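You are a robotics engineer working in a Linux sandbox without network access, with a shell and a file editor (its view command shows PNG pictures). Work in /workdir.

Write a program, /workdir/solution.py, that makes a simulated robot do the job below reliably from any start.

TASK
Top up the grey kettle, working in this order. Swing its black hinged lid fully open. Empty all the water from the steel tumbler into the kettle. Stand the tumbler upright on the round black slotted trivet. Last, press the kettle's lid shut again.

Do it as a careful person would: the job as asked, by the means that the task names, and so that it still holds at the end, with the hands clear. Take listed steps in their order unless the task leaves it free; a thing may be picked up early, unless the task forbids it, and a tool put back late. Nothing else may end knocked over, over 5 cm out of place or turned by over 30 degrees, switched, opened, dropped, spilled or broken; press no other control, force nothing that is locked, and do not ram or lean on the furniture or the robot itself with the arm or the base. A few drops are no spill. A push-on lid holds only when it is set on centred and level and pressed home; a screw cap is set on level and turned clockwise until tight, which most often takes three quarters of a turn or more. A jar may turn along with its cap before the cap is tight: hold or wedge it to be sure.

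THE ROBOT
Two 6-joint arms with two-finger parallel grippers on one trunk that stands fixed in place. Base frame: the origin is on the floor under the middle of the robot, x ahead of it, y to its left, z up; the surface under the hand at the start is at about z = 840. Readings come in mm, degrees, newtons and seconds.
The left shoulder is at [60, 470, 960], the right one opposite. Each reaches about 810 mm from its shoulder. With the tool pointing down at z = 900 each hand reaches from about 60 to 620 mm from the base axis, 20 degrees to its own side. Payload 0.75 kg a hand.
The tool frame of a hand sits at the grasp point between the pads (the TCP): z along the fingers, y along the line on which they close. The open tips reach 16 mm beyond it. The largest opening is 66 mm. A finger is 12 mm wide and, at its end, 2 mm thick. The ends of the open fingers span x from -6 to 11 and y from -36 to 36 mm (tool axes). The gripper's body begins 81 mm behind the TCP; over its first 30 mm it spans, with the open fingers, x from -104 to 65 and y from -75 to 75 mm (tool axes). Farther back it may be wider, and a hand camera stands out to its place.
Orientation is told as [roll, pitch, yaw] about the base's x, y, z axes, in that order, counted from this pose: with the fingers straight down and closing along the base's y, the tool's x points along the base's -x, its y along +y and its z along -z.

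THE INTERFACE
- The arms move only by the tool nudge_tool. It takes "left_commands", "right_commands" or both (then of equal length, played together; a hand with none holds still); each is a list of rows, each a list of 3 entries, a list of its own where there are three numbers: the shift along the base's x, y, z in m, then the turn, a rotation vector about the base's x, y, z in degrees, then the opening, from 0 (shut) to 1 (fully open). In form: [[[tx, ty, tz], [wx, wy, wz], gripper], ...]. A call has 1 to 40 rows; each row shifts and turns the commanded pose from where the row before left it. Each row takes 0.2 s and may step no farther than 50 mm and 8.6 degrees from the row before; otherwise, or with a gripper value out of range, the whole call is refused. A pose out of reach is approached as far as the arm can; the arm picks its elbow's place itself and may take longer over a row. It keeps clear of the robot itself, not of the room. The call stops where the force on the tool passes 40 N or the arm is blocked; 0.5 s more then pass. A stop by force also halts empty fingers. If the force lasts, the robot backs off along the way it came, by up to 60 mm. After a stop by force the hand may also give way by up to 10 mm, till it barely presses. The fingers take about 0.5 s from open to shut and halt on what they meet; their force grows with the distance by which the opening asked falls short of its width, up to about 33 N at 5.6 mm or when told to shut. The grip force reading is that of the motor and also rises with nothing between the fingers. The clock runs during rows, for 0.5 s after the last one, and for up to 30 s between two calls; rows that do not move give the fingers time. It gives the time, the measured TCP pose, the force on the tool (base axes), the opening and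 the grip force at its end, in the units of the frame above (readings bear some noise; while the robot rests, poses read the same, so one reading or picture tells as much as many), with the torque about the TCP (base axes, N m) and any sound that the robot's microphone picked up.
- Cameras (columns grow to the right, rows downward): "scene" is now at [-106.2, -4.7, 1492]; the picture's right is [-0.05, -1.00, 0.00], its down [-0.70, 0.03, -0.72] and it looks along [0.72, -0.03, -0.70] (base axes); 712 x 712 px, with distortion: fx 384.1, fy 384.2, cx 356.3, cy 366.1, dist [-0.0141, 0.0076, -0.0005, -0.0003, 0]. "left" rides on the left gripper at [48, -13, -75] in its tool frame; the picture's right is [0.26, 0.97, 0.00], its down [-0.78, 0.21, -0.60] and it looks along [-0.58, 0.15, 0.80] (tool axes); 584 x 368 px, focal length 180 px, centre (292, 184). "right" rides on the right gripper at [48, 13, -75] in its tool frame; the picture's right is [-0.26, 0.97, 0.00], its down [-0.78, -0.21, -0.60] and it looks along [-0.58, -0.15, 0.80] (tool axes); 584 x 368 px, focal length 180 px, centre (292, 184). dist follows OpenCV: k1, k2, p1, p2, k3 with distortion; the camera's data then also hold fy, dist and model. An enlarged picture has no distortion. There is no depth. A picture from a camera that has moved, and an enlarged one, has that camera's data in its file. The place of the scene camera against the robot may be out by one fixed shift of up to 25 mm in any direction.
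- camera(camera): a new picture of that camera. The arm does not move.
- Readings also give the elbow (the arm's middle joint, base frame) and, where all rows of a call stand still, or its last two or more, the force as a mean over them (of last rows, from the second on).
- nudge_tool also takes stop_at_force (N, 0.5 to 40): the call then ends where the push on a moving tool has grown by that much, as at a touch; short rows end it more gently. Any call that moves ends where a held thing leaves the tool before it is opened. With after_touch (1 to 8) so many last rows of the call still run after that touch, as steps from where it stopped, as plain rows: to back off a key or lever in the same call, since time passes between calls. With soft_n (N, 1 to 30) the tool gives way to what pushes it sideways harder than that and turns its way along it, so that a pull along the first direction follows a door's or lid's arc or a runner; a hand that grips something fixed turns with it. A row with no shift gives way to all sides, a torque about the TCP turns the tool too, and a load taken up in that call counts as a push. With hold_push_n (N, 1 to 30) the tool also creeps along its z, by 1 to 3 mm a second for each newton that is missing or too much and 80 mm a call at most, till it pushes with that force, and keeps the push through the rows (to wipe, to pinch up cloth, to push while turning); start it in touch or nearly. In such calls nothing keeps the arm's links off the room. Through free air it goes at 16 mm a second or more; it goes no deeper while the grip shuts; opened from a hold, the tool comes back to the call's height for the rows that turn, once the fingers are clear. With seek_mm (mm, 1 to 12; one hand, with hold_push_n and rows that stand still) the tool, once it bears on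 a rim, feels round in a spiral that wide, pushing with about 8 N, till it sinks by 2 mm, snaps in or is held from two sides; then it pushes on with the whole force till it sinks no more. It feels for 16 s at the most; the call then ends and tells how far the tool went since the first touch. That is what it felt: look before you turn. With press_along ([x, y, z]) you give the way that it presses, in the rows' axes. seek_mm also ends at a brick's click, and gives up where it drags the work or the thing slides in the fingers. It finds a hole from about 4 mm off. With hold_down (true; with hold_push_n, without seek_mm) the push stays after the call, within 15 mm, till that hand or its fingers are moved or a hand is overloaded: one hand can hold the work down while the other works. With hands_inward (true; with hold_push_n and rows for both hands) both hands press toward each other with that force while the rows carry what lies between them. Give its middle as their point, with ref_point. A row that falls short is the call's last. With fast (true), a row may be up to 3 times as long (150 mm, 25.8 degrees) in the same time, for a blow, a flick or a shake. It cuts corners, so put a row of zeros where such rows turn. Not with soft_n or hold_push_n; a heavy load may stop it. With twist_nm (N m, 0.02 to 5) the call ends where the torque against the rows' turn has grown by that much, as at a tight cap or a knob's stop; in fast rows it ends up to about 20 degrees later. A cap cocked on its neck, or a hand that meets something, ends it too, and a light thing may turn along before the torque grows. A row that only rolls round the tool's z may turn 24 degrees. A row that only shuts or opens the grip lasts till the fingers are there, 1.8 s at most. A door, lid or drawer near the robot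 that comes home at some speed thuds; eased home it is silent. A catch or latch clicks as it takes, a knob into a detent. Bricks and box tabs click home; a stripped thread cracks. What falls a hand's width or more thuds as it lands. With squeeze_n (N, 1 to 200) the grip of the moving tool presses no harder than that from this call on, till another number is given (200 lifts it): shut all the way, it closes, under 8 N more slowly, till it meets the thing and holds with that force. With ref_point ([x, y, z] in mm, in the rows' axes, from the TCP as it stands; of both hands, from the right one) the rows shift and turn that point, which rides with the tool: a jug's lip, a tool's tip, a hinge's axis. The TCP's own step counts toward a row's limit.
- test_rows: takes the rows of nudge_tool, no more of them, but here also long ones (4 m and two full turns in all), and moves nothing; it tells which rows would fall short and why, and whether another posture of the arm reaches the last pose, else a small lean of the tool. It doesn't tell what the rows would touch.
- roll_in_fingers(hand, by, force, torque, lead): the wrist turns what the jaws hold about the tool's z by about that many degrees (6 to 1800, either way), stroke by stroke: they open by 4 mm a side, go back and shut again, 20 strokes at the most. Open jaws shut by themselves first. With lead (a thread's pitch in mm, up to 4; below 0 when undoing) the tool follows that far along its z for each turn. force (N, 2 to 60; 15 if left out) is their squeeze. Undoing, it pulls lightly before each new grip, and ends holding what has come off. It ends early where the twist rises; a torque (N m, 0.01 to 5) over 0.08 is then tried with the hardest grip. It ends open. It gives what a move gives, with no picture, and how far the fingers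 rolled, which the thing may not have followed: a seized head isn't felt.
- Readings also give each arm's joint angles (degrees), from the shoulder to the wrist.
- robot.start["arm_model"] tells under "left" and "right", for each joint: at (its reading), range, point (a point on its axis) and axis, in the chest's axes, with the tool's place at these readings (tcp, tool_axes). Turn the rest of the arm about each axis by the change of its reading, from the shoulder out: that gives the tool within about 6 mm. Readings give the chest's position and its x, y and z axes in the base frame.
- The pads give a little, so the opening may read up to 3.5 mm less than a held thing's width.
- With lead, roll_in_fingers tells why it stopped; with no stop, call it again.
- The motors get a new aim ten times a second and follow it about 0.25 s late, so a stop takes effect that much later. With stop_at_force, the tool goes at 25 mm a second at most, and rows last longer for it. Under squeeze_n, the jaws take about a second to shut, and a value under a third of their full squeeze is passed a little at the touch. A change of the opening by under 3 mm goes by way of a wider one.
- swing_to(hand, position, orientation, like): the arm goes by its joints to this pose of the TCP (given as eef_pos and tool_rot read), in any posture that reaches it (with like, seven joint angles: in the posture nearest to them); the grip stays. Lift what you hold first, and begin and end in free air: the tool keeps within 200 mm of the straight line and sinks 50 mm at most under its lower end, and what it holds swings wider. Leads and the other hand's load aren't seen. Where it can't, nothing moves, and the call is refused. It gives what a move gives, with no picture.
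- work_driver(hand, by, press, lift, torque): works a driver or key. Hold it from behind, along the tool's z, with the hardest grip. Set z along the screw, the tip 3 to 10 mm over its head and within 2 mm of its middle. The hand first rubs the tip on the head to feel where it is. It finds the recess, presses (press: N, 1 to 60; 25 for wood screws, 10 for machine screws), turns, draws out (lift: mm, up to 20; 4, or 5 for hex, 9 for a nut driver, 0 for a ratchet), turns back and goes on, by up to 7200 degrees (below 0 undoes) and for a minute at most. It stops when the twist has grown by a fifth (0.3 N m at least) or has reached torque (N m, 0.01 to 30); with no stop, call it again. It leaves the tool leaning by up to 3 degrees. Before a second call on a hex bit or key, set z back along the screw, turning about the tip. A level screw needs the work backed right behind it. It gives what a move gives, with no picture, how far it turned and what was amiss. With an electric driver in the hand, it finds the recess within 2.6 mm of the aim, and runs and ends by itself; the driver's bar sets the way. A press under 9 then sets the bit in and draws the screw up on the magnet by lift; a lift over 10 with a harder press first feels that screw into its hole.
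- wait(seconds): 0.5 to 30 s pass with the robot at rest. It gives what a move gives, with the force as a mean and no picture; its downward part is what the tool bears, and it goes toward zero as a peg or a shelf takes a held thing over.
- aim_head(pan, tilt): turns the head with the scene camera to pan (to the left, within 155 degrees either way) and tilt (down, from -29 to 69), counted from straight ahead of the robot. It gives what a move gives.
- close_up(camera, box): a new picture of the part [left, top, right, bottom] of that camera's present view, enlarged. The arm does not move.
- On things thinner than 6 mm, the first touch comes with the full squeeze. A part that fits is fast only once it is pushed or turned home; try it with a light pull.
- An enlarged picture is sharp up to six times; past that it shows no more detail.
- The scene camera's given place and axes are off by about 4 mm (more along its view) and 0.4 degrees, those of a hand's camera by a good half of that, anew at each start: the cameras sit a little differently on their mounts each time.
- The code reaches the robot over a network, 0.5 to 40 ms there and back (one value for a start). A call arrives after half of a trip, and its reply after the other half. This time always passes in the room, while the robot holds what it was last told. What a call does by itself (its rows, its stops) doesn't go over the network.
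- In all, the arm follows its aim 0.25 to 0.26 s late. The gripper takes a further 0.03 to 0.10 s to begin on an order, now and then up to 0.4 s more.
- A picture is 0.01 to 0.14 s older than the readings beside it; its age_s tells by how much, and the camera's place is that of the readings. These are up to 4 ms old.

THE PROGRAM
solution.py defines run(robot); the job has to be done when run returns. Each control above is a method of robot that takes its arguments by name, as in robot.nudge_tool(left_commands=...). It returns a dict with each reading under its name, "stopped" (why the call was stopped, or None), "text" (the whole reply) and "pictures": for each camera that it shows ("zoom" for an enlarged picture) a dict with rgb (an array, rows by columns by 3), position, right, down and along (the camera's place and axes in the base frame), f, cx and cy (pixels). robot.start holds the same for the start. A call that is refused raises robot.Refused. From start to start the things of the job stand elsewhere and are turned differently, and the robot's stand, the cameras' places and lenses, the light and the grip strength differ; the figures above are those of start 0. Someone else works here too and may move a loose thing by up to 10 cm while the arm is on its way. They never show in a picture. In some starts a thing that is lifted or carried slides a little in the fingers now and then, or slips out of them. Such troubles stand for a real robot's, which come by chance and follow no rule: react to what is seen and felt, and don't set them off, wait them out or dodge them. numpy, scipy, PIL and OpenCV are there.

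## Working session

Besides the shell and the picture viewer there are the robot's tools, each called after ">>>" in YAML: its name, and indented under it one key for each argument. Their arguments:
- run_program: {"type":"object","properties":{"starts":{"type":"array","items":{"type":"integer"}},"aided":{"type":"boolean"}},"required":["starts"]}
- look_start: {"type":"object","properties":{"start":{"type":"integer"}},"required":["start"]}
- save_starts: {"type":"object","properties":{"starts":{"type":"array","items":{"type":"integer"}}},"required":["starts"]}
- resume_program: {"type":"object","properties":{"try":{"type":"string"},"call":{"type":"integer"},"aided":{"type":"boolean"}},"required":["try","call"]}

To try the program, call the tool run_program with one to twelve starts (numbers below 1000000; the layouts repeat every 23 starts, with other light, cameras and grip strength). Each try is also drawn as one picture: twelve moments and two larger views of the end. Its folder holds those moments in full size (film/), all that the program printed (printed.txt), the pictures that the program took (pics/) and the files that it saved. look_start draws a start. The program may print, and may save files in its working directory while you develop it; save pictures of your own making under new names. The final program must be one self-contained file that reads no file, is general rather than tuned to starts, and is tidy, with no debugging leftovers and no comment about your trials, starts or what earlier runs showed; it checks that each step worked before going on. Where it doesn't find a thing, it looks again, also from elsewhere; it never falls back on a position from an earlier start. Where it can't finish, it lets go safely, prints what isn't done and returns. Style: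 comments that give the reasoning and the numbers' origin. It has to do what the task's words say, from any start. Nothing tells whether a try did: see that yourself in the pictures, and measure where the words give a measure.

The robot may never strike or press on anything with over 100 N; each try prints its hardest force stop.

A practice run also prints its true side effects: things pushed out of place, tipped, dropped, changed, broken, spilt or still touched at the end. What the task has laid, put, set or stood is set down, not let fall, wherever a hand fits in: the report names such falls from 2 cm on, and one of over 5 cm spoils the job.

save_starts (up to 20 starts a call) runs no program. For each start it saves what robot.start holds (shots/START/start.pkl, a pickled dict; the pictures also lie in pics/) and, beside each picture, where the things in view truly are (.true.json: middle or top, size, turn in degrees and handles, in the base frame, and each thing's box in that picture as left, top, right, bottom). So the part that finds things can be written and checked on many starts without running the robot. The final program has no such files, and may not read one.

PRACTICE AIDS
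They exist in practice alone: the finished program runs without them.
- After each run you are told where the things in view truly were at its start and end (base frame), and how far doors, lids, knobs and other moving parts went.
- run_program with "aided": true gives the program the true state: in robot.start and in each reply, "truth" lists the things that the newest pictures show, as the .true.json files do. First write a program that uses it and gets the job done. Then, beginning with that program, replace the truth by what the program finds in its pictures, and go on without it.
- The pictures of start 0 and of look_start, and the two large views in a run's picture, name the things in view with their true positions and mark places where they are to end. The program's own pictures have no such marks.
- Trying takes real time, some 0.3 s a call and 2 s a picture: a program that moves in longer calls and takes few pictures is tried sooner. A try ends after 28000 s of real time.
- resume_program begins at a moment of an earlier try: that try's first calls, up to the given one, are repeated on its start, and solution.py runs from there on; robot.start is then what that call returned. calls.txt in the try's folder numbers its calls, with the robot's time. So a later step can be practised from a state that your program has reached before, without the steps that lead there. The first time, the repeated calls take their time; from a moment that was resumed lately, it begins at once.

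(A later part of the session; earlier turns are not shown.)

```bash
cd /workdir; cat src/40_shapes.py | sed -n 1,175p; cat dev/mk.sh; cat /tmp/mkres.py; ls runs/052_start2318; cat runs/052_start2318/log.txt | tail -60
```

```text
# ------------------------------------------------------------------ shapes
# All sizes are measured in enlarged pictures from the calibrated cameras. A thing gives its
# distance from points, for planning, and its outline, for finding it in a picture. An outline
# is a list of curves with a point every 5 mm or so, NaN where hidden. A thing made from arrays
# stands for many guesses, and its curves then have one more axis in front.

def box_points(x, y, z, step):
    """Points on the faces of a box with these ranges."""
    axes = [np.linspace(low, high, int((high - low) / step) + 2) for low, high in (x, y, z)]
    points = vec(*np.meshgrid(*axes)).reshape(-1, 3)
    return points[((points == points.min(0)) | (points == points.max(0))).any(1)]


# In tool axes: rail, wrist, the housing on top and its post, and the hand camera underneath.
HAND_PARTS = [box_points((-22, 22), (-75, 75), (-110, -81), 23),
              box_points((-26, 26), (-28, 28), (-215, -120), 30),
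              box_points((-104, -56), (-22, 22), (-137, -88), 25),
              box_points((-55, -25), (-10, 10), (-125, -105), 31),
              box_points((30, 65), (-24, 24), (-95, -74), 25)]
# Cross sections of a finger: z, its span in x, and its inner and outer face beyond the opening.
FINGER = np.array([[17, -2, 8, 0, 2], [8, -5, 9, 0, 5], [0, -7, 10, 1, 8], [-10, -11, 12, 1, 12],
                   [-20, -14, 13, 2, 16], [-32, -19, 15, 2, 21], [-45, -24, 22, 3, 27],
                   [-58, -28, 28, 4, 29], [-72, -20, 20, 4, 29]], float)


def fingers(opening):
    return [np.array([[x, side * (opening / 2 + y), z] for z, low, high, inner, outer in FINGER
                      for x in (low, (low + high) / 2, high) for y in (inner, outer)])
            for side in (-1, 1)]


def hand_points(opening):
    return np.vstack(fingers(opening) + HAND_PARTS)


def to_rod(points, start, end, radius):
    start, run = np.asarray(start, float), np.subtract(end, start)
    share = np.clip((points - start) @ run / (run @ run), 0, 1)
    return norm(points - start - share[..., None] * run) - radius


def to_prism(*beyond):
    """The distance to a solid, from how far a point is beyond each of its crossing bounds."""
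    beyond = np.stack(np.broadcast_arrays(*beyond), -1)
    return norm(np.maximum(beyond, 0)) + np.minimum(beyond.max(-1), 0)


def cone_sides(eye, low, high, count):
    """The two sides of a cone about the z axis between two (height, radius), as seen from the
    eye, and the angles between which it faces the eye."""
    (z0, r0), (z1, r1) = low, high
    half = acos((r0 + (r1 - r0) / (z1 - z0) * (eye[..., 2] - z0)) / norm(eye[..., :2]))
    facing = atan2(eye[..., 1], eye[..., 0]) + np.array([-half, half])
    z, radius = np.linspace(low, high, count).T
    return [vec(radius * cos(angle), radius * sin(angle), z) for angle in facing[..., None]], facing


def shown(where, curve):
    return np.where(np.asarray(where)[..., None], curve, np.nan)


class Thing:
    # The share of its outline that must lie on edges: a true place gives 0.45 to 0.75, and a
    # wrong one up to 0.25.
    GOOD = 0.35

    def shifted(self, x, y, z=0.0):
        other = copy.copy(self)
        other.place = self.place + vec(x, y, z)
        return other


class Kettle(Thing):
    """Its own axes start on the counter under the middle of its body, with x to the spout."""

    RIM, RIM_RADIUS, FOOT_RADIUS = 198.0, 60.0, 80.0
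    HINGE = np.array([-61.5, 0, 199])
    KNOB, KNOB_RADIUS = np.array([13.0, 0, 224]), 12.0
    LID_RADIUS, LID_FRONT = 59.0, 42.0
    LID_UNDER, LID_EDGE, LID_TOP = 192.0, 199.5, 209.0
    OPEN = 82.0                             # the hinge's stop
    HANDLE = np.array([[-58.0, 0, 178], [-104, 0, 180], [-123, 0, 160], [-126, 0, 59],
                       [-107, 0, 42], [-75, 0, 37]])

    def __init__(self, x, y, heading=0.0, lid=0.0):
        self.place, self.heading, self.lid = vec(x, y, COUNTER), heading, lid
        self.axes = rot_z(heading)

    def world(self, points):
        return self.place + np.asarray(points, float) @ self.axes.T

    def on_lid(self, points, lid):
        """Where points of the shut lid (kettle's axes) are when it is open by that angle."""
        return self.world(self.HINGE + apply(rot_y(-np.asarray(lid, float)), points - self.HINGE))

    def lid_axes(self, lid):
        return self.axes @ rot_y(-np.asarray(lid, float))

    def hull(self):
        return self.world(np.vstack([arc(88, 0, 24), arc(66, 215, 24), [[86, 0, 200]],
                                     self.HANDLE + [-16, 14, 12], self.HANDLE + [-16, -14, 12]]))

    def window(self):
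        """The middle and the reach of a close look at it."""
        return self.place + 140 * UP, 200

    def radius(self, height):
        return np.interp(height, [0, self.RIM], [self.FOOT_RADIUS, self.RIM_RADIUS])

    def to_body(self, points):
        p = (points - self.place) @ self.axes
        parts = [to_prism(norm(p[..., :2]) - self.radius(p[..., 2]), p[..., 2] - self.RIM),
                 to_rod(p, (50, 0, 186), (69, 0, 186), 11),         # spout
                 to_rod(p, (-38, 65, 22), (-56, 97, 22), 20)]       # switch
        parts += [to_rod(p, a, b, 12) for a, b in zip(self.HANDLE, self.HANDLE[1:])]
        return np.min(parts, 0)

    def to_lid(self, points, lid, knob=True):
        p = (points - self.world(self.HINGE)) @ self.lid_axes(lid) + self.HINGE
        radius = norm(p[..., :2])
        dome = self.LID_TOP - 6 * np.minimum(radius / self.LID_RADIUS, 1) ** 2
        distance = to_prism(np.maximum(radius - self.LID_RADIUS, p[..., 0] - self.LID_FRONT),
                            np.maximum(p[..., 2] - dome, self.LID_UNDER - p[..., 2]))
        if knob:
            distance = np.minimum(distance, to_rod(p, self.KNOB - 12 * UP, self.KNOB - 3 * UP,
                                                   self.KNOB_RADIUS + 1))
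        return distance

    def distance(self, points):
        # The exact shape is slow to ask, and is only needed close by.
        distance = to_rod(points, self.world((-20, 0, 60)), self.world((-20, 0, 200)), 135)
        near = points[distance < 40]
        distance[distance < 40] = np.minimum(self.to_body(near), self.to_lid(near, self.lid))
        return distance

    def outline(self, eye, rough=False):
        """A rough outline is only what looks much the same at any heading."""
        eye = apply(inv(self.axes), eye - self.place)
        sides, facing = cone_sides(eye, (27, 78.5), (187, 60.9), 28)
        spout = np.exp(-(np.linspace(-180, 180, 73) / 16) ** 2)
        curves = [arc(58.5 + 17.2 * spout, self.RIM - 2.8 * spout, 73, -180, 180)]
        # The body's sides and both edges of its black foot; from above, the rim hides them.
        foot = [arc(78.4, 15.2, 40, *facing), arc(79.8, 2.4, 24, facing[0] + 35, facing[1] - 35)]
        curves += [shown((facing[1] - facing[0] > 70)[..., None], curve) for curve in sides + foot]
        if not rough:
            curves += self.handle_outline(eye) + self.lid_outline(eye)
        return [placed(curve, self.place, self.axes) for curve in curves]

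    def handle_outline(self, eye):
        line = finer(self.HANDLE, 6)
        ray = eye[..., None, :] - line
        across = np.cross(np.gradient(line, axis=0), ray)
        # It is hidden where the ray to the eye leads through the body.
        share = np.clip(-(line * ray)[..., :2].sum(-1) / norm(ray[..., :2]) ** 2, 0, 1)
        nearest = line + share[..., None] * ray
        seen = norm(nearest[..., :2]) > self.radius(nearest[..., 2]) - 3
        seen |= nearest[..., 2] > self.RIM + 35
        return [shown(seen, line + side * across / norm(across)[..., None]) for side in (-11, 11)]

    def lid_outline(self, eye):
        def edge(radius, front, z):
            corner = acos(front / radius)
            return [arc(radius, z, 46, corner, 360 - corner),
                    vec(front, np.linspace(-0.9, 0.9, 15) * radius * sin(corner), z)]

        middle = self.LID_EDGE * UP
        toward = apply(rot_y(self.lid), eye - self.HINGE) + self.HINGE - middle
        toward = (toward / norm(toward)[..., None])[..., None, :]
        rise = toward[..., 2]
        round_edge, front_edge = edge(self.LID_RADIUS, self.LID_FRONT, self.LID_EDGE)
        # The round edge of a shut lid lies on the rim, and would match with the lid open too.
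        curves = [shown(np.asarray(self.lid)[..., None] > 20, round_edge), front_edge,
                  shown(rise > -0.3, self.KNOB + arc(11.3, 0, 21))]
#!/bin/bash
cd /workdir; cat src/[0-8]*.py dev/trace.py $1 > solution.py; python3 -m py_compile solution.py
import pickle,re,sys,numpy as np
R,n=sys.argv[1],int(sys.argv[2])
err=re.findall(r'errors (\[.*\])',open(f'runs/{R}/log.txt').read())[-1]
M=[m for m in pickle.load(open(f'runs/{R}/moves.pkl','rb')) if m['n']<=n]; m=M[-1]
print(f'''
def resumed(robot):
    spy=Spy(robot); start=dict(robot.start); start['pictures']=robot.camera(camera='scene')['pictures']; spy.start=start
    job=Job(spy); job.calibration.use(np.array({err}))
    for a in job.arms: a.home=np.array([0,-19.3,90.8,0,108.9,0.])
    arm=job.arms[{m['side']=='right'}]
    arm.aim,arm.command,arm.way,arm.bias=[np.array(x) for x in {[np.asarray(m[k]).tolist() for k in ('aim','c','w','bias')]}]
    return job,arm,spy
''')
calls.txt
film
film.png
log.txt
moves.pkl
pics
printed.txt
solution.py
> set_aside left right call 164 t 225.4
> put_down Stand{'arm': 'left', 'place': [305.1, -5.1, 840.0], 'heading': -62.5, 'cost': 0.0} call 164 t 225.4
      q Tumbler [305.1  -6.1 895.2] 0.57 hand
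  hold 169 [11.6 60.9 25.7  0.7] open 58.4 tilt 0.3 err [ 3.7 15.2  1.7] true tilt 2
> lower left  call 169 t 231.2
    settle left calls 3 e 115 left [ 0.7  0.6 -1.3] 0.3 z [-1.5 -2.4 -1.7 -1.3] 
<  lower True
      q Kettle [585.3  33.9 840. ] 0.58 
      grain [ 466.7 -180.8  858. ] 0.54
      q Trivet [ 465.6 -180.8  840. ] 0.67 
      q Tumbler [309.3  -4.  840. ] 0.52 
  look 186 kettle [585.3  33.9 840. ] h353.6 lid79.3 (err [ 8.1 -0.7  0. ] h-0.4 lid81.9) trivet [ 465.6 -180.8  840. ] (err [ 5.6 -0.8]) cup [309.3  -4.  840. ] (err [6.3 1.  0.5] tilt 0) cpu 0.7
> pick_up Stand{'arm': 'right', 'place': [309.3, -4.0, 840.0], 'heading': 62.4, 'cost': 0.0} call 186 t 255.8
      q Tumbler [309.3  -4.3 840. ] 0.5 
  confirm 192  cup [309.3  -4.3 840. ] (err [6.3 0.7 0.5] tilt 0)
    settle right calls 1 e 134 left [ 0.1 -0.6 -0.5] 0.1 z [ 2.9 -0.5] 
      q Tumbler [309.3  -4.3 840. ] 0.52 
      q Tumbler [309.6  -4.  840.7] 0.83 hand
  confirm 196 right cup [309.6  -4.  840.7] (err [6.6 1.  1.2] tilt 0)
    settle right calls 0 e 127 left [ 0.4 -0.1  0.9] 0.3 z [0.9] 
      q Tumbler [309.7  -3.4 892.3] 0.35 hand
  hold 202 [ 7.2 37.1 28.6 -0.3] open 54.0 tilt 0.8 err [ 4.2 -6.  -0.3] true tilt 0
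<  fetch Stand{'arm': 'right', 'place': [465.6, -180.8, 858.0], 'heading': 36.0, 'cost': 0.0}
> put_down Stand{'arm': 'right', 'place': [465.6, -180.8, 858.0], 'heading': 36.0, 'cost': 0.0} call 202 t 279.2
      q Tumbler [ 466.1 -178.3  901.2] 0.49 hand
  hold 206 [10.2 47.3 35.4 -0.3] open 54.9 tilt 6.5 err [ 4.3 -3.9 -0.1] true tilt 7
      q Trivet [ 465.3 -180.5  840. ] 0.7 
  confirm 207  trivet [ 465.3 -180.5  840. ] (err [ 5.3 -0.5])
> lower right  call 207 t 281.6
    settle right calls 2 e 119 left [ 0.5  0.3 -0.2] 0.2 z [-1.3 -1.6 -0.2] 
<  lower True
      q Kettle [585.2  33.9 840. ] 0.58 
      grain [ 466.7 -180.8  858. ] 0.5
      q Trivet [ 465.6 -180.8  840. ] 0.68 
      q Tumbler [ 468.  -176.8  858. ] 0.52 
  look 222 kettle [585.2  33.9 840. ] h353.6 lid79.3 (err [ 8.  -0.7  0. ] h-0.4 lid81.9) trivet [ 465.6 -180.8  840. ] (err [ 5.6 -0.8]) cup [ 468.  -176.8  858. ] (err [ 6.  -0.8  0.5] tilt 0) cpu 0.7
> shut_lid call 222 t 303.9
> swing_by_knob KnobPinch{'arm': 'left', 'turn': 160.0, 'lean': 60.0, 'swivel': -40.0, 'cost': 3.1} True call 222 t 303.9
      q Kettle [585.2  33.9 840. ] 0.55 
      q Kettle [583.4  32.7 842.3] 0.56 hand
  confirm 228 left kettle [583.4  32.7 842.3] h353.6 lid79.3 (err [ 6.2 -1.9  2.3] h-0.4 lid81.9)
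    settle left calls 1 e 91 left [-0.1 -0.6 -1. ] 0.3 z [-3.7 -1. ] 
    settle left calls 0 e 87 left [ 0.4  0.7 -0.1] 0.3 z [-0.1] 
   ! 235 nudge_tool None click [-2.4, 3.2, -2.6] [2.0, 0.7, -0.3]
      q Kettle [584.9  33.9 840. ] 0.61 
      grain [ 466.4 -180.8  858. ] 0.51
      q Trivet [ 465.3 -180.8  840. ] 0.68 
      q Tumbler [ 468.3 -176.8  858. ] 0.53 
  look 241 kettle [584.9  33.9 840. ] h353.3 lid0.7 (err [ 7.7 -1.7  0. ] h-0.7 lid-0.0) trivet [ 465.3 -180.8  840. ] (err [ 5.3 -0.8]) cup [ 468.3 -176.8  858. ] (err [ 6.3 -0.8  0.5] tilt 0) cpu 0.6
      q Kettle [584.6  33.9 840. ] 0.6 
  confirm 245  kettle [584.6  33.9 840. ] h353.3 lid0.7 (err [ 7.4 -1.7  0. ] h-0.7 lid-0.0)
> lower left  call 245 t 343.0
    settle left calls 1 e 60 left [-0.8 -1.   0.2] 0.4 z [3.6 0.2] 
<  lower True
      q Kettle [584.9  33.9 840. ] 0.61 
      grain [ 466.7 -180.8  858. ] 0.5
      q Trivet [ 465.6 -180.8  840. ] 0.68 
      q Tumbler [ 468.3 -176.8  858. ] 0.53 
  look 256 kettle [584.9  33.9 840. ] h353.3 lid1.0 (err [ 7.7 -1.7  0. ] h-0.7 lid-0.0) trivet [ 465.6 -180.8  840. ] (err [ 5.6 -0.8]) cup [ 468.3 -176.8  858. ] (err [ 6.3 -0.8  0.5] tilt 0) cpu 0.7
END calls 256 t 354.8
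```

```bash
cd /workdir; cat src/20_arm.py
```

```text
# ------------------------------------------------------------------ the arms

# Link sizes and joint ranges as robot.start["arm_model"] gives them. The joints are waist,
# shoulder, elbow, forearm roll, wrist pitch and hand roll; at zero all links point up.
UPPER_ARM = np.array([59.6, 0.0, 300.0])
FOREARM, HAND = 300.0, 199.7
FOOT = np.array([0.0, 0.0, -127.0])         # the arm's mounting plate, from the shoulder
# The ranges keep 5 degrees off the stops. The elbow stays bent by 35 degrees, because on a
# straighter arm the joints' friction alone reads as a force near the 40 N that ends a move.
JOINT_LOW = np.array([-170.0, -99, 35, -165, -100, -168])
JOINT_HIGH = np.array([170.0, 65, 170, 165, 121, 168])
OPENING = 66.0
MOST_ROWS = 40                              # in one call
TOOL_DOWN = np.diag([-1.0, 1, -1])          # the tool's axes where its orientation reads zero


def arm_links(q):
    """Elbow, wrist, TCP (all from the shoulder) and tool axes at these joint angles."""
    waist = rot_z(q[..., 0])
    elbow = apply(waist @ rot_y(q[..., 1]), UPPER_ARM)
    forearm = waist @ rot_y(q[..., 1] + q[..., 2])
    wrist = elbow + FOREARM * forearm[..., 2]
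    tool = forearm @ rot_z(q[..., 3]) @ rot_y(q[..., 4]) @ rot_z(q[..., 5])
    return elbow, wrist, wrist + HAND * tool[..., 2], tool


def arm_joints(tcp, tool, roll):
    """The elbow-up joint angles for a pose, with the forearm rolled least from `roll`.

    At a straight wrist the forearm's roll is undetermined. Within about 2 degrees of that it
    is left as it was, which costs less than a degree of the tool's direction.
    """
    wrist = tcp - HAND * tool[..., 2]
    upper, reach = norm(UPPER_ARM), norm(wrist)
    kink = atan2(UPPER_ARM[0], UPPER_ARM[2])
    waist = atan2(wrist[..., 1], wrist[..., 0])
    shoulder = (atan2(norm(wrist[..., :2]), wrist[..., 2]) - kink
                - acos((reach ** 2 + upper ** 2 - FOREARM ** 2) / (2 * reach * upper)))
    elbow = acos((reach ** 2 - upper ** 2 - FOREARM ** 2) / (2 * upper * FOREARM)) + kink
    m = inv(rot_z(waist) @ rot_y(shoulder + elbow)) @ tool
    bend = (1 - m[..., 2, 2] ** 2) ** 2
    change = wrap(2 * (atan2(m[..., 1, 2], m[..., 0, 2]) - roll)) / 2
    roll = roll + change * bend / (bend + sin(2) ** 4)
    m = rot_z(-roll) @ m
    pitch = atan2(m[..., 0, 2], m[..., 2, 2])
    m = rot_y(-pitch) @ m
    return np.stack([waist, shoulder, elbow, roll, pitch, atan2(m[..., 1, 0], m[..., 0, 0])], -1)


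def in_range(q, slack=0):
    return ((q > JOINT_LOW - slack) & (q < JOINT_HIGH + slack)).all(-1)


class Arm:
    """One arm: where its hand truly is, and moves that make up for friction and sag.

    The readings are off by a fixed error in each joint's zero, a lean of the mounting plate
    and the seat of the hand camera. These are unknown at first and are set by Calibration.
    """

    def __init__(self, robot, side):
        self.robot, self.side = robot, side
        self.sign = 1 if side == "right" else -1
        self.mirror = np.array([self.sign, 1, 1, self.sign, 1, self.sign])
        self.shoulder = np.array([60.0, -470.0 * self.sign, 960.0])
        self.zeros, self.lean, self.base = np.zeros(6), np.eye(3), self.shoulder
        self.seat = np.zeros(6)
        self.grip = 1.0
        self.hold, self.load = None, 0.0    # how the tumbler sits in the fingers, and its kg
        self.way = np.zeros(6)              # the way that each joint last moved
        self.take(robot.start)
        self.home = self.aim = self.q
        self.command = self.q + self.lead(self.q, self.way)
        self.bias = np.zeros(6)             # what the commands need beyond their lead

    def set_errors(self, errors):
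        self.zeros, self.seat = errors[:6], errors[11:]
        self.lean = rot([errors[6], errors[7], 0])
        self.base = self.shoulder + FOOT - self.lean @ FOOT + errors[8:11]

    def take(self, reply):
        """Note the readings of a reply."""
        self.q = np.delete(np.array(reply[self.side + "_joint angles"], float), 2) * self.mirror
        turn = Rotation.from_euler("xyz", reply[self.side + "_tool_rot"], degrees=True)
        self.reading = (self.q, np.array(reply[self.side + "_eef_pos"], float),
                        turn.as_matrix() @ TOOL_DOWN)
        self.opening = reply[self.side + "_opening"]

    def grips_tumbler(self):
        """Shut on the tumbler, the fingers read 50 to 64 mm, by how high they hold it."""
        return 44 < self.opening < 65

    def like_left(self, posture):
        """This arm's mirror image of a posture of the left arm."""
        return posture * np.where([1, 0, 0, 1, 0, 1], -self.sign, 1)

    # -- true poses

    def links(self, q):
        """True elbow, wrist, TCP and tool axes at these joint readings."""
        *points, tool = arm_links(q + self.zeros)
        return [self.base + apply(self.lean, point) for point in points] + [self.lean @ tool]

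    def pose(self, reading=None):
        """The true TCP and tool axes. The pose reading is finer than the joint readings."""
        q, tcp, tool = reading or self.reading
        _, _, told_tcp, told_tool = arm_links(q)
        _, _, true_tcp, true_tool = self.links(q)
        turn = true_tool @ told_tool.T
        return true_tcp + turn @ (tcp - self.shoulder - told_tcp), turn @ tool

    def true_view(self, view, reading):
        """A picture of the hand camera with the camera where it truly was."""
        _, told_tcp, told_tool = reading
        tcp, tool = self.pose(reading)
        position = tcp + tool @ (told_tool.T @ (view.position - told_tcp) + self.seat[:3])
        axes = tool @ rot(self.seat[3:]) @ told_tool.T @ view.axes
        return View(view.rgb, position, axes, view.focal, view.centre)

    def axes(self, point, pitch, slant=0.0, roll=0.0):
        """Tool axes that point from the shoulder toward the point, pitched down, slanted to
        the left and rolled. With no slant the forearm needn't roll, so the wrist can pass
        through its straight, singular posture."""
        local = apply(self.lean.T, point - self.base)
        heading = atan2(local[..., 1], local[..., 0]) + slant
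        return self.lean @ rot_z(heading) @ rot_y(pitch + 90.0) @ rot_z(roll)

    def joints(self, tcp, tool, near=None):
        """Joint readings for a true pose, with the forearm rolled little or as in near."""
        roll = 0.0 if near is None else near[..., 3] + self.zeros[3]
        local = apply(self.lean.T, tcp - self.base)
        return arm_joints(local, self.lean.T @ tool, roll) - self.zeros

    def joint_path(self, tcps, tools, near=None):
        """Joint readings along poses (first axis), each wrist posture near the one before."""
        path = []
        for tcp, tool in zip(tcps, tools):
            near = self.joints(tcp, tool, near)
            path.append(near)

    # -- moving

    def lead(self, q, way):
        """How far the command must be ahead of each joint to move it that way.

        Stepping the joints to and fro shows it. Friction leaves the shoulder and the elbow a
        play that grows with the torque that they bear, to 2.3 degrees or 20 mm at full stretch.
        The play is taken a little small, so that a joint that turns back does not overshoot.
        """
        elbow, wrist, tcp, _ = [norm(point[:2]) / 1000 for point in arm_links(q)]
        # Torques in N m, from the kg that the links' ends bear.
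        at_elbow = 9.81 * (1.25 * (wrist - elbow) + 0.4 * (tcp - wrist) + self.load * (tcp - elbow))
        at_shoulder = max(at_elbow + 9.81 * (2.1 + self.load) * elbow * np.sign(q[1] + 11.2), 1)
        forward = np.r_[0.07, 0.3 - 0.085 * at_shoulder, 0.1 - 0.05 * at_elbow, 0.05, -0.05, 0.05]
        backward = -np.r_[0.07, 0.45 + 0.265 * at_shoulder, 0.2 + 0.1 * at_elbow, 0.05, 0.2, 0.05]
        return (forward + backward) / 2 + way * (forward - backward) / 2

    def learn(self):
        """Take the error at rest in free air for a fault of the lead, and aim anew from here.

        The limits are the largest such faults. They keep a blocked hand from pushing ever harder.
        """
        limit = np.array([0.5, 0.8, 0.8, 2, 2, 2])
        self.bias = np.clip(self.command - self.q - self.lead(self.q, self.way), -limit, limit)
        self.aim = self.q

    def finish(self, reply):
        """Note how a call ended. Gives False if a row fell short of its pose, which ends a call,
        and raises a Setback if the arm was stopped or has strayed."""
        self.take(reply)
        short = "out of reach" in reply["text"]
        stray = norm(arm_links(self.q)[2] - arm_links(self.aim)[2])
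        failed = reply["stopped"] or (max(stray, *abs(self.q - self.aim)) > 40 and not short)
        if short or failed:
            self.aim, self.command, self.bias = self.q, self.q + self.lead(self.q, 0), np.zeros(6)
        if failed:
            raise Setback(f"the {self.side} arm did not get there ({reply['stopped']})")
        return not short

    def swing(self, path):
        """Go straight in the joints through these postures. Rows are no good for changing the
        posture, since they can stall at a straight wrist. Short legs keep swing_to on the line."""
        for goal in path:
            legs = int(np.ceil(abs((goal - self.q) / [45, 45, 45, 90, 70, 180]).max() - 0.01))
            for q in np.linspace(self.q, goal, legs + 1)[1:]:
                self.way = np.where(abs(q - self.q) > 0.5, np.sign(q - self.q), self.way)
                command = q + self.lead(q, self.way)
                _, _, tcp, tool = arm_links(command)
                turn = Rotation.from_matrix(tool @ TOOL_DOWN).as_euler("xyz", degrees=True)
                try:
                    reply = self.robot.swing_to(
                        hand=self.side, position=(self.shoulder + tcp).tolist(),
                        orientation=turn.tolist(),
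                        like=np.insert(command * self.mirror, 2, 0).tolist())
                except self.robot.Refused:
                    # swing_to wants more room than there is right beside a thing.
                    self.follow([q], (20, 6))
                    continue
                self.aim, self.command, self.bias = q, command, np.zeros(6)
                self.finish(reply)

    def send(self, steps, rest=1, relaxed=False, **options):
        """Go from the last aim through these joint readings. Gives False if a row fell short."""
        commands, last = [self.command], self.aim
        for q in steps:
            moves = abs(q - last) > 0.1     # less than that is the readings' rounding
            self.way = np.where(moves, np.sign(q - last), self.way) * (not relaxed)
            last = np.where(moves, q, last)
            commands.append(q + self.lead(q, self.way) + self.bias)
        self.aim, self.command = steps[-1], commands[-1]
        _, _, tcps, tools = arm_links(np.array(commands))
        rows = []
        for shift, turn in zip(np.diff(tcps, axis=0), rotvec(tools[1:] @ inv(tools[:-1]))):
            parts = int(max(norm(shift) / 48, norm(turn) / 8.4)) + 1
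            rows += [[(shift / parts / 1000).tolist(), (turn / parts).tolist(), self.grip]] * parts
        rows += [[[0, 0, 0], [0, 0, 0], self.grip]] * rest
        for first in range(0, len(rows), MOST_ROWS):
            part = {self.side + "_commands": rows[first:first + MOST_ROWS]}
            reply = self.robot.nudge_tool(**part, **options)
            if reply["stopped"] or "out of reach" in reply["text"]:
                break
        return self.finish(reply)

    def follow(self, path, pace, touching=False, restarts=3):
        """Go along a joint path at pace = (mm, degrees) a row, easing in and out."""
        if not touching:
            self.learn()
        path = np.vstack([self.aim, path])
        _, _, tcps, tools = arm_links(path)
        length = np.maximum(norm(np.diff(tcps, axis=0)) / pace[0],
                            norm(rotvec(tools[1:] @ inv(tools[:-1]))) / pace[1])
        length = np.maximum(length, abs(np.diff(path, axis=0)).max(1) / 10)
        along = np.r_[0, np.cumsum(length + 1e-6)]
        # A call ends at rest, so each call's part is eased by itself, which takes spare rows.
        ends = np.linspace(0, along[-1], int(along[-1] / (MOST_ROWS - 6)) + 2)
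        for start, end in zip(ends, ends[1:]):
            count = int(np.ceil(end - start + min(2, end - start)))
            speed = np.minimum(np.minimum(np.arange(count), np.arange(count)[::-1]) + 1, 3)
            marks = start + (end - start) * np.cumsum(speed) / speed.sum()
            steps = np.array([np.interp(marks, along, q) for q in path.T]).T
            if self.send(steps):
                continue
            if not restarts:
                raise Setback(f"the {self.side} arm is stuck in its posture")
            # Rows can stall at a straight wrist, where only the sum of the two rolls counts.
            # A fresh start from there gets through.
            ahead = steps - self.q
            reached = marks[(norm(ahead[:, :3]) + abs(ahead[:, 3] + ahead[:, 5])).argmin()]
            return self.follow(path[along > reached - 1e-3], pace, touching, restarts - 1)

    def move(self, poses, pace, touching=False):
        """Go through true poses = (TCPs, tool axes), unless a joint would pass its stop. A roll
        that goes beyond half a turn shows as a jump, and would turn the hand the wrong way."""
        path = self.joint_path(*poses, near=self.q)
        if not in_range(path, 8).all() or abs(np.diff([self.q, *path], axis=0)).max() > 120:
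            raise Setback(f"the {self.side} arm cannot go that way from its posture")
        self.follow(path, pace, touching)

    def settle(self, tcp, tool, within=1.7, tries=8):
        """Work off what is left of the error at a true pose."""
        bias = self.bias
        for _ in range(tries):
            now_tcp, now_tool = self.pose()
            # A degree counts as 1.5 mm. The damping keeps a straight wrist from rolling.
            error = np.r_[tcp - now_tcp, 1.5 * rotvec(tool @ now_tool.T)]
            if norm(error[:3]) < within and norm(error[3:]) < 1.2 * within:
                return
            _, _, tcps, tools = self.links(self.q + np.vstack([np.zeros(6), np.eye(6)]))
            jacobian = np.vstack([(tcps[1:] - tcps[0]).T, 1.5 * rotvec(tools[1:] @ tools[0].T).T])
            step = np.linalg.solve(jacobian.T @ jacobian + 0.05 * np.eye(6), jacobian.T @ error)
            self.learn()
            self.send([self.q + 0.8 * step], rest=2)
        # The hand rests on something, and the push on that is no fault of the lead.
        self.bias = bias

    def set_grip(self, opening, **options):
        """Work the fingers. With a light squeeze they take 2.3 s, and they may begin 0.4 s late.
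        The arm waits midway in its play, where it does not creep."""
        self.grip = float(np.clip(opening / OPENING, 0, 1))
        self.send([self.aim], rest=10, relaxed=True, **options)

    def relax(self):
        """Stop pushing: aim at where the arm is, midway within the play of its friction."""
        self.send([self.q], relaxed=True)
```

```bash
cd /workdir; grep -n "Pour\|hold \|tip_out\|confirm" runs/052_start2318/log.txt | head -40; sed -n 140,166p runs/052_start2318/calls.txt | cut -c1-220; cat dev/trace.py; cat dev/w1.py
```

```text
20:  confirm 116 left kettle [583.9  31.7 841.2] h353.6 lid1.0 (err [ 6.7 -2.9  1.2] h-0.4 lid-0.0)
32:  confirm 136  cup [293.  -66.5 840. ] (err [6.  0.5 0.5] tilt 0)
36:  confirm 140 left cup [291.5 -68.3 841.2] (err [ 4.5 -1.3  1.7] tilt 0)
39:  hold 146 [10.  61.2 26.8  0. ] open 59.3 tilt 1.7 err [2.6 1.4 1.9] true tilt 2
40:<  fetch Pour{'arm': 'left', 'heading': -39.7, 'way': -129.7, 'drift': 0.0, 'aim': [0.0, 18.0, 0.0], 'heights': [198.0, 178.8, 159.6, 153.1, 153.1, 151.9, 155.7, 158.3, 157.1, 161.0, 164.0, 166.1], 'cost': 13.1}
42:  confirm 147  kettle [585.5  33.9 840. ] h353.6 lid79.6 (err [ 8.3 -0.7  0. ] h-0.4 lid82.0)
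44:  hold 151 [10.4 61.2 27.2  0.3] open 59.3 tilt 0.7 err [6.3 4.9 0.8] true tilt 0
45:> tip_out Pour{'arm': 'left', 'heading': -39.7, 'way': -129.7, 'drift': 0.0, 'aim': [0.0, 18.0, 0.0], 'heights': [198.0, 178.8, 159.6, 153.1, 153.1, 151.9, 155.7, 158.3, 157.1, 161.0, 164.0, 166.1], 'cost': 13.1} call 151 t 199.2
47:  confirm 152  kettle [585.5  33.9 840. ] h353.6 lid79.6 (err [ 8.3 -0.7  0. ] h-0.4 lid82.0)
49:  hold 155 [11.2 59.  26.1 -0.1] open 58.8 tilt 44.3 err [ 7.2  4.9 -1.3] true tilt 43
51:  confirm 156  kettle [585.5  33.9 840. ] h353.6 lid79.6 (err [ 8.3 -0.7  0. ] h-0.4 lid82.0)
54:  hold 163 [11.6 59.4 26.1 -0.1] open 58.4 tilt 107.8 err [ 5.6  0.4 -3.2] true tilt 107
59:  hold 169 [11.6 60.9 25.7  0.7] open 58.4 tilt 0.3 err [ 3.7 15.2  1.7] true tilt 2
70:  confirm 192  cup [309.3  -4.3 840. ] (err [6.3 0.7 0.5] tilt 0)
74:  confirm 196 right cup [309.6  -4.  840.7] (err [6.6 1.  1.2] tilt 0)
77:  hold 202 [ 7.2 37.1 28.6 -0.3] open 54.0 tilt 0.8 err [ 4.2 -6.  -0.3] true tilt 0
81:  hold 206 [10.2 47.3 35.4 -0.3] open 54.9 tilt 6.5 err [ 4.3 -3.9 -0.1] true tilt 7
83:  confirm 207  trivet [ 465.3 -180.5  840. ] (err [ 5.3 -0.5])
96:  confirm 228 left kettle [583.4  32.7 842.3] h353.6 lid79.3 (err [ 6.2 -1.9  2.3] h-0.4 lid81.9)
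106:  confirm 245  kettle [584.6  33.9 840. ] h353.3 lid0.7 (err [ 7.4 -1.7  0. ] h-0.7 lid-0.0)
140 176.2 s camera
141 178.2 s nudge_tool
142 181.1 s nudge_tool
143 183.8 s nudge_tool
144 187.5 s nudge_tool
145 187.5 s close_up
146 187.5 s camera
147 188.6 s close_up
148 194.1 s nudge_tool
149 199.2 s nudge_tool
150 199.2 s close_up
151 199.3 s camera
152 199.6 s close_up
153 203.2 s nudge_tool
154 203.2 s close_up
155 203.3 s camera
156 203.6 s close_up
157 205.0 s nudge_tool
158 206.1 s nudge_tool
159 211.4 s nudge_tool
160 215.9 s nudge_tool
161 218.4 s wait
162 218.4 s close_up
163 218.5 s camera
164 225.4 s nudge_tool
165 228.6 s swing_to
166 230.1 s swing_to

# ---- development only
import pickle, sys, time, traceback
_log=open('log.txt','w') if __name__=='<run_path>' else sys.stdout
np.set_printoptions(precision=1,suppress=True,linewidth=200)
def log(*a): print(*a,file=_log,flush=True)
def truth(t):
    T={}
    for o in t: T.setdefault(o['name'],{}).update(o)
    return T
def true_kettle(T):
    l=T['kettle lid']; y=T['kettle']['yaw']; h=vec(cos(y),sin(y),0); o=np.array(l['pivot'])-61.5*h
    return Kettle(o[0],o[1],y+180,l['now'])
class Spy:
    def __init__(s,robot): s.robot=robot; s.start=robot.start; s.Refused=robot.Refused; s.T=truth(robot.start.get('truth') or []); s.n=0; s.last=robot.start; s.pics=0
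    def __getattr__(s,name):
        def call(**k):
            try: r=getattr(s.robot,name)(**k)
            except s.Refused as e:
                s.n+=1; log('   ! refused',s.n,name,str(e)[:150]); raise
            s.n+=1; T=truth(r.get('truth') or [])
            if 'left_eef_pos' in r: s.last=r
            for key in r:
                if 'out of reach' in key: log('   ! short',s.n,name,key[:5],r[key],r.get(key.split()[0]+'_joint angles'))
            if r.get('stopped') or r.get('heard'): log('   !',s.n,name,r.get('stopped'),r.get('heard'),r.get('left_force'),r.get('right_force'))
            for n in ('kettle','steel tumbler','trivet'):
                if n in T and 'centre' in T[n] and 'centre' in s.T.get(n,{}):
                    d=np.subtract(T[n]['centre'],s.T[n]['centre']); near=min(norm(np.subtract(s.last[a+'_eef_pos'],T[n]['centre'])) for a in SIDES)
                    if norm(d)>3 and not(n=='steel tumbler' and near<45): log('   ! moved',s.n,name,n,d,'yaw',s.T[n]['yaw'],T[n]['yaw'],'nearest tcp',round(near),'t',r.get('time'))
            for n in T: s.T.setdefault(n,{}).update(T[n])
            return r
        return call
def tell(thing,T):
    if thing is None: return 'None'
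    if isinstance(thing,Kettle):
        o=f'kettle {thing.place} h{thing.heading:.1f} lid{thing.lid:.1f}'
        if T: k=true_kettle(T); o+=f' (err {thing.place-k.place} h{wrap(thing.heading-k.heading):.1f} lid{k.lid:.1f})'
    elif isinstance(thing,Trivet):
        o=f'trivet {thing.place}'
        if T: o+=f" (err {thing.place[:2]-T['trivet']['top'][:2]})"
    else:
        o=f'cup {thing.place}'
        if T: o+=f" (err {thing.place+[0,0,48.5]-T['steel tumbler']['centre']} tilt {T['steel tumbler']['tilt']})"
    return o
def short(x):
    if hasattr(x,'cost'): return type(x).__name__+str({k:(v.side if k=='arm' else np.round(v,1).tolist()) for k,v in vars(x).items() if not callable(v)})
    return x if isinstance(x,(str,bool)) else x.side if isinstance(x,Arm) else ''
def traced(name):
    f=getattr(Job,name)
    def g(self,*a,**k):
        t=time.process_time()
        if name not in('look','confirm','check_hold'): log('>',name,*[short(x) for x in a],'call',self.robot.n,'t',self.robot.last['time'])
        try: r=f(self,*a,**k)
        except Exception as e:
            log('<!',name,'raised',repr(e),'call',self.robot.n); raise
        T=self.robot.T
        if name=='look': log('  look',self.robot.n,*[tell(x,T) for x in self.things()],'cpu',round(time.process_time()-t,1))
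        elif name=='confirm': log('  confirm',self.robot.n,short(a[1]) if a[1:] else '',tell(getattr(self,a[0]),T))
        elif name=='check_hold':
            arm=a[0]; c=arm.hold.tumbler(*arm.pose()); o=''
            if T: u=T['steel tumbler']; o=f"err {c.axes.T@(c.place+c.axes@[0,0,48.5]-u['centre'])} true tilt {u['tilt']}"
            log('  hold',self.robot.n,arm.hold.numbers,'open',arm.opening,'tilt',round(acos(c.axes[2,2]),1),o)
        elif name in('lower','fetch'): log('< ',name,short(r))
        return r
    setattr(Job,name,g)
for n in 'calibrate look confirm check_hold swing_by_knob swing_by_edge shut_lid lower pick_up put_down tip_out set_aside fetch empty_tumbler withdraw'.split(): traced(n)
_follow=Arm.follow
def follow(self,path,*a,**k):
    r=_follow(self,path,*a,**k); d=self.q-path[-1]; e=self.pose()[0]-self.links(np.asarray(path[-1]))[2]
    if abs(d).max()>4 or norm(e)>10: log('   ! off the path',self.side,'q',self.q,'meant',path[-1],'tcp error',e,'call',self.robot.n)
    return r
Arm.follow=follow
_solve=Calibration.solve
def solve(self):
    n=len(self.sightings); _solve(self); log('   sightings',n,[self.count(a) for a in self.arms],'worst misfit',max(round(float(np.median(abs(m))),2) for m in self.misfits(self.errors)))
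    log('   errors',np.round(self.errors,2).tolist())
Calibration.solve=solve
_grain=Edges.grain
def grain(self,p):
    g=_grain(self,p); log('      grain',p.mean((0,1)),round(float(g),2)); return g
Edges.grain=grain
_quality=Edges.quality
def quality(self,thing):
    q=_quality(self,thing); log('      q',type(thing).__name__,thing.place,None if q is None else round(float(q),2),'hand' if self.view.position[0]>0 else ''); return q
Edges.quality=quality
_run=run
def run(robot):
    spy=Spy(robot)
    try: _run(spy)
    except Exception: log(traceback.format_exc()); raise
    log('END calls',spy.n,'t',spy.last['time'])
_settle=Arm.settle; _send=Arm.send
MOVES=[]
def settle(self,tcp,tool,*a,**k):
    n=self.robot.n; self.trace=[self.pose()[0]-tcp]; self.goal=tcp
    _settle(self,tcp,tool,*a,**k)
    log('    settle',self.side,'calls',self.robot.n-n,'e',int(self.q[2]),'left',self.trace[-1],round(norm(rotvec(tool@self.pose()[1].T)),1),'z',np.array(self.trace)[:,2],'BAD' if norm(self.trace[-1])>2.5 else ''); self.goal=None
Arm.settle=settle
def send(self,steps,*a,**k):
    q0,c0,w0=self.q,self.command,self.way
    try: done=_send(self,steps,*a,**k)
    finally:
        MOVES.append(dict(side=self.side,n=self.robot.n,q0=q0,c0=c0,w0=w0,aim=np.array(steps[-1]),steps=len(steps),c=self.command,w=self.way,q=self.q,bias=self.bias,load=self.load,settle=getattr(self,'goal',None) is not None,reading=self.reading,t=self.robot.last['time']))
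        pickle.dump(MOVES,open('moves.pkl','wb'))
    if getattr(self,'goal',None) is not None: self.trace.append(self.pose()[0]-self.goal)
    return done
Arm.send=send
_gauge=Eyes.gauge
def gauge(self,k): _gauge(self,k); log('   gauge',self.calibration.errors[2])
Eyes.gauge=gauge
exec(open('/workdir/dev/off.py').read())
for s in range(23):
    k,c,t=lay(s); k.lid=82
    P=sorted([p for a in arms for p in Pour.plans(a,k,Hold())],key=lambda p:p.cost)
    p=P[0]; q=p.arm.joint_path(*p.poses(k,Hold(),p.TILTS))
    print(s,k.place[:2],'h',round(wrap(k.heading)),p.arm.side,'cost',round(p.cost,1),'way-k',round(wrap(p.way-k.heading)),'aside',round(wrap(p.way-p.heading)),'slant',round(wrap(p.heading-bearing(p.arm,k.place))),'drift',p.drift,'aim',p.aim[:2],'fall',p.heights[5:].round(),'elbow',round(q[:,2].min()),'next',[(x.arm.side[0],round(x.cost,1)) for x in P[1:4]])
```

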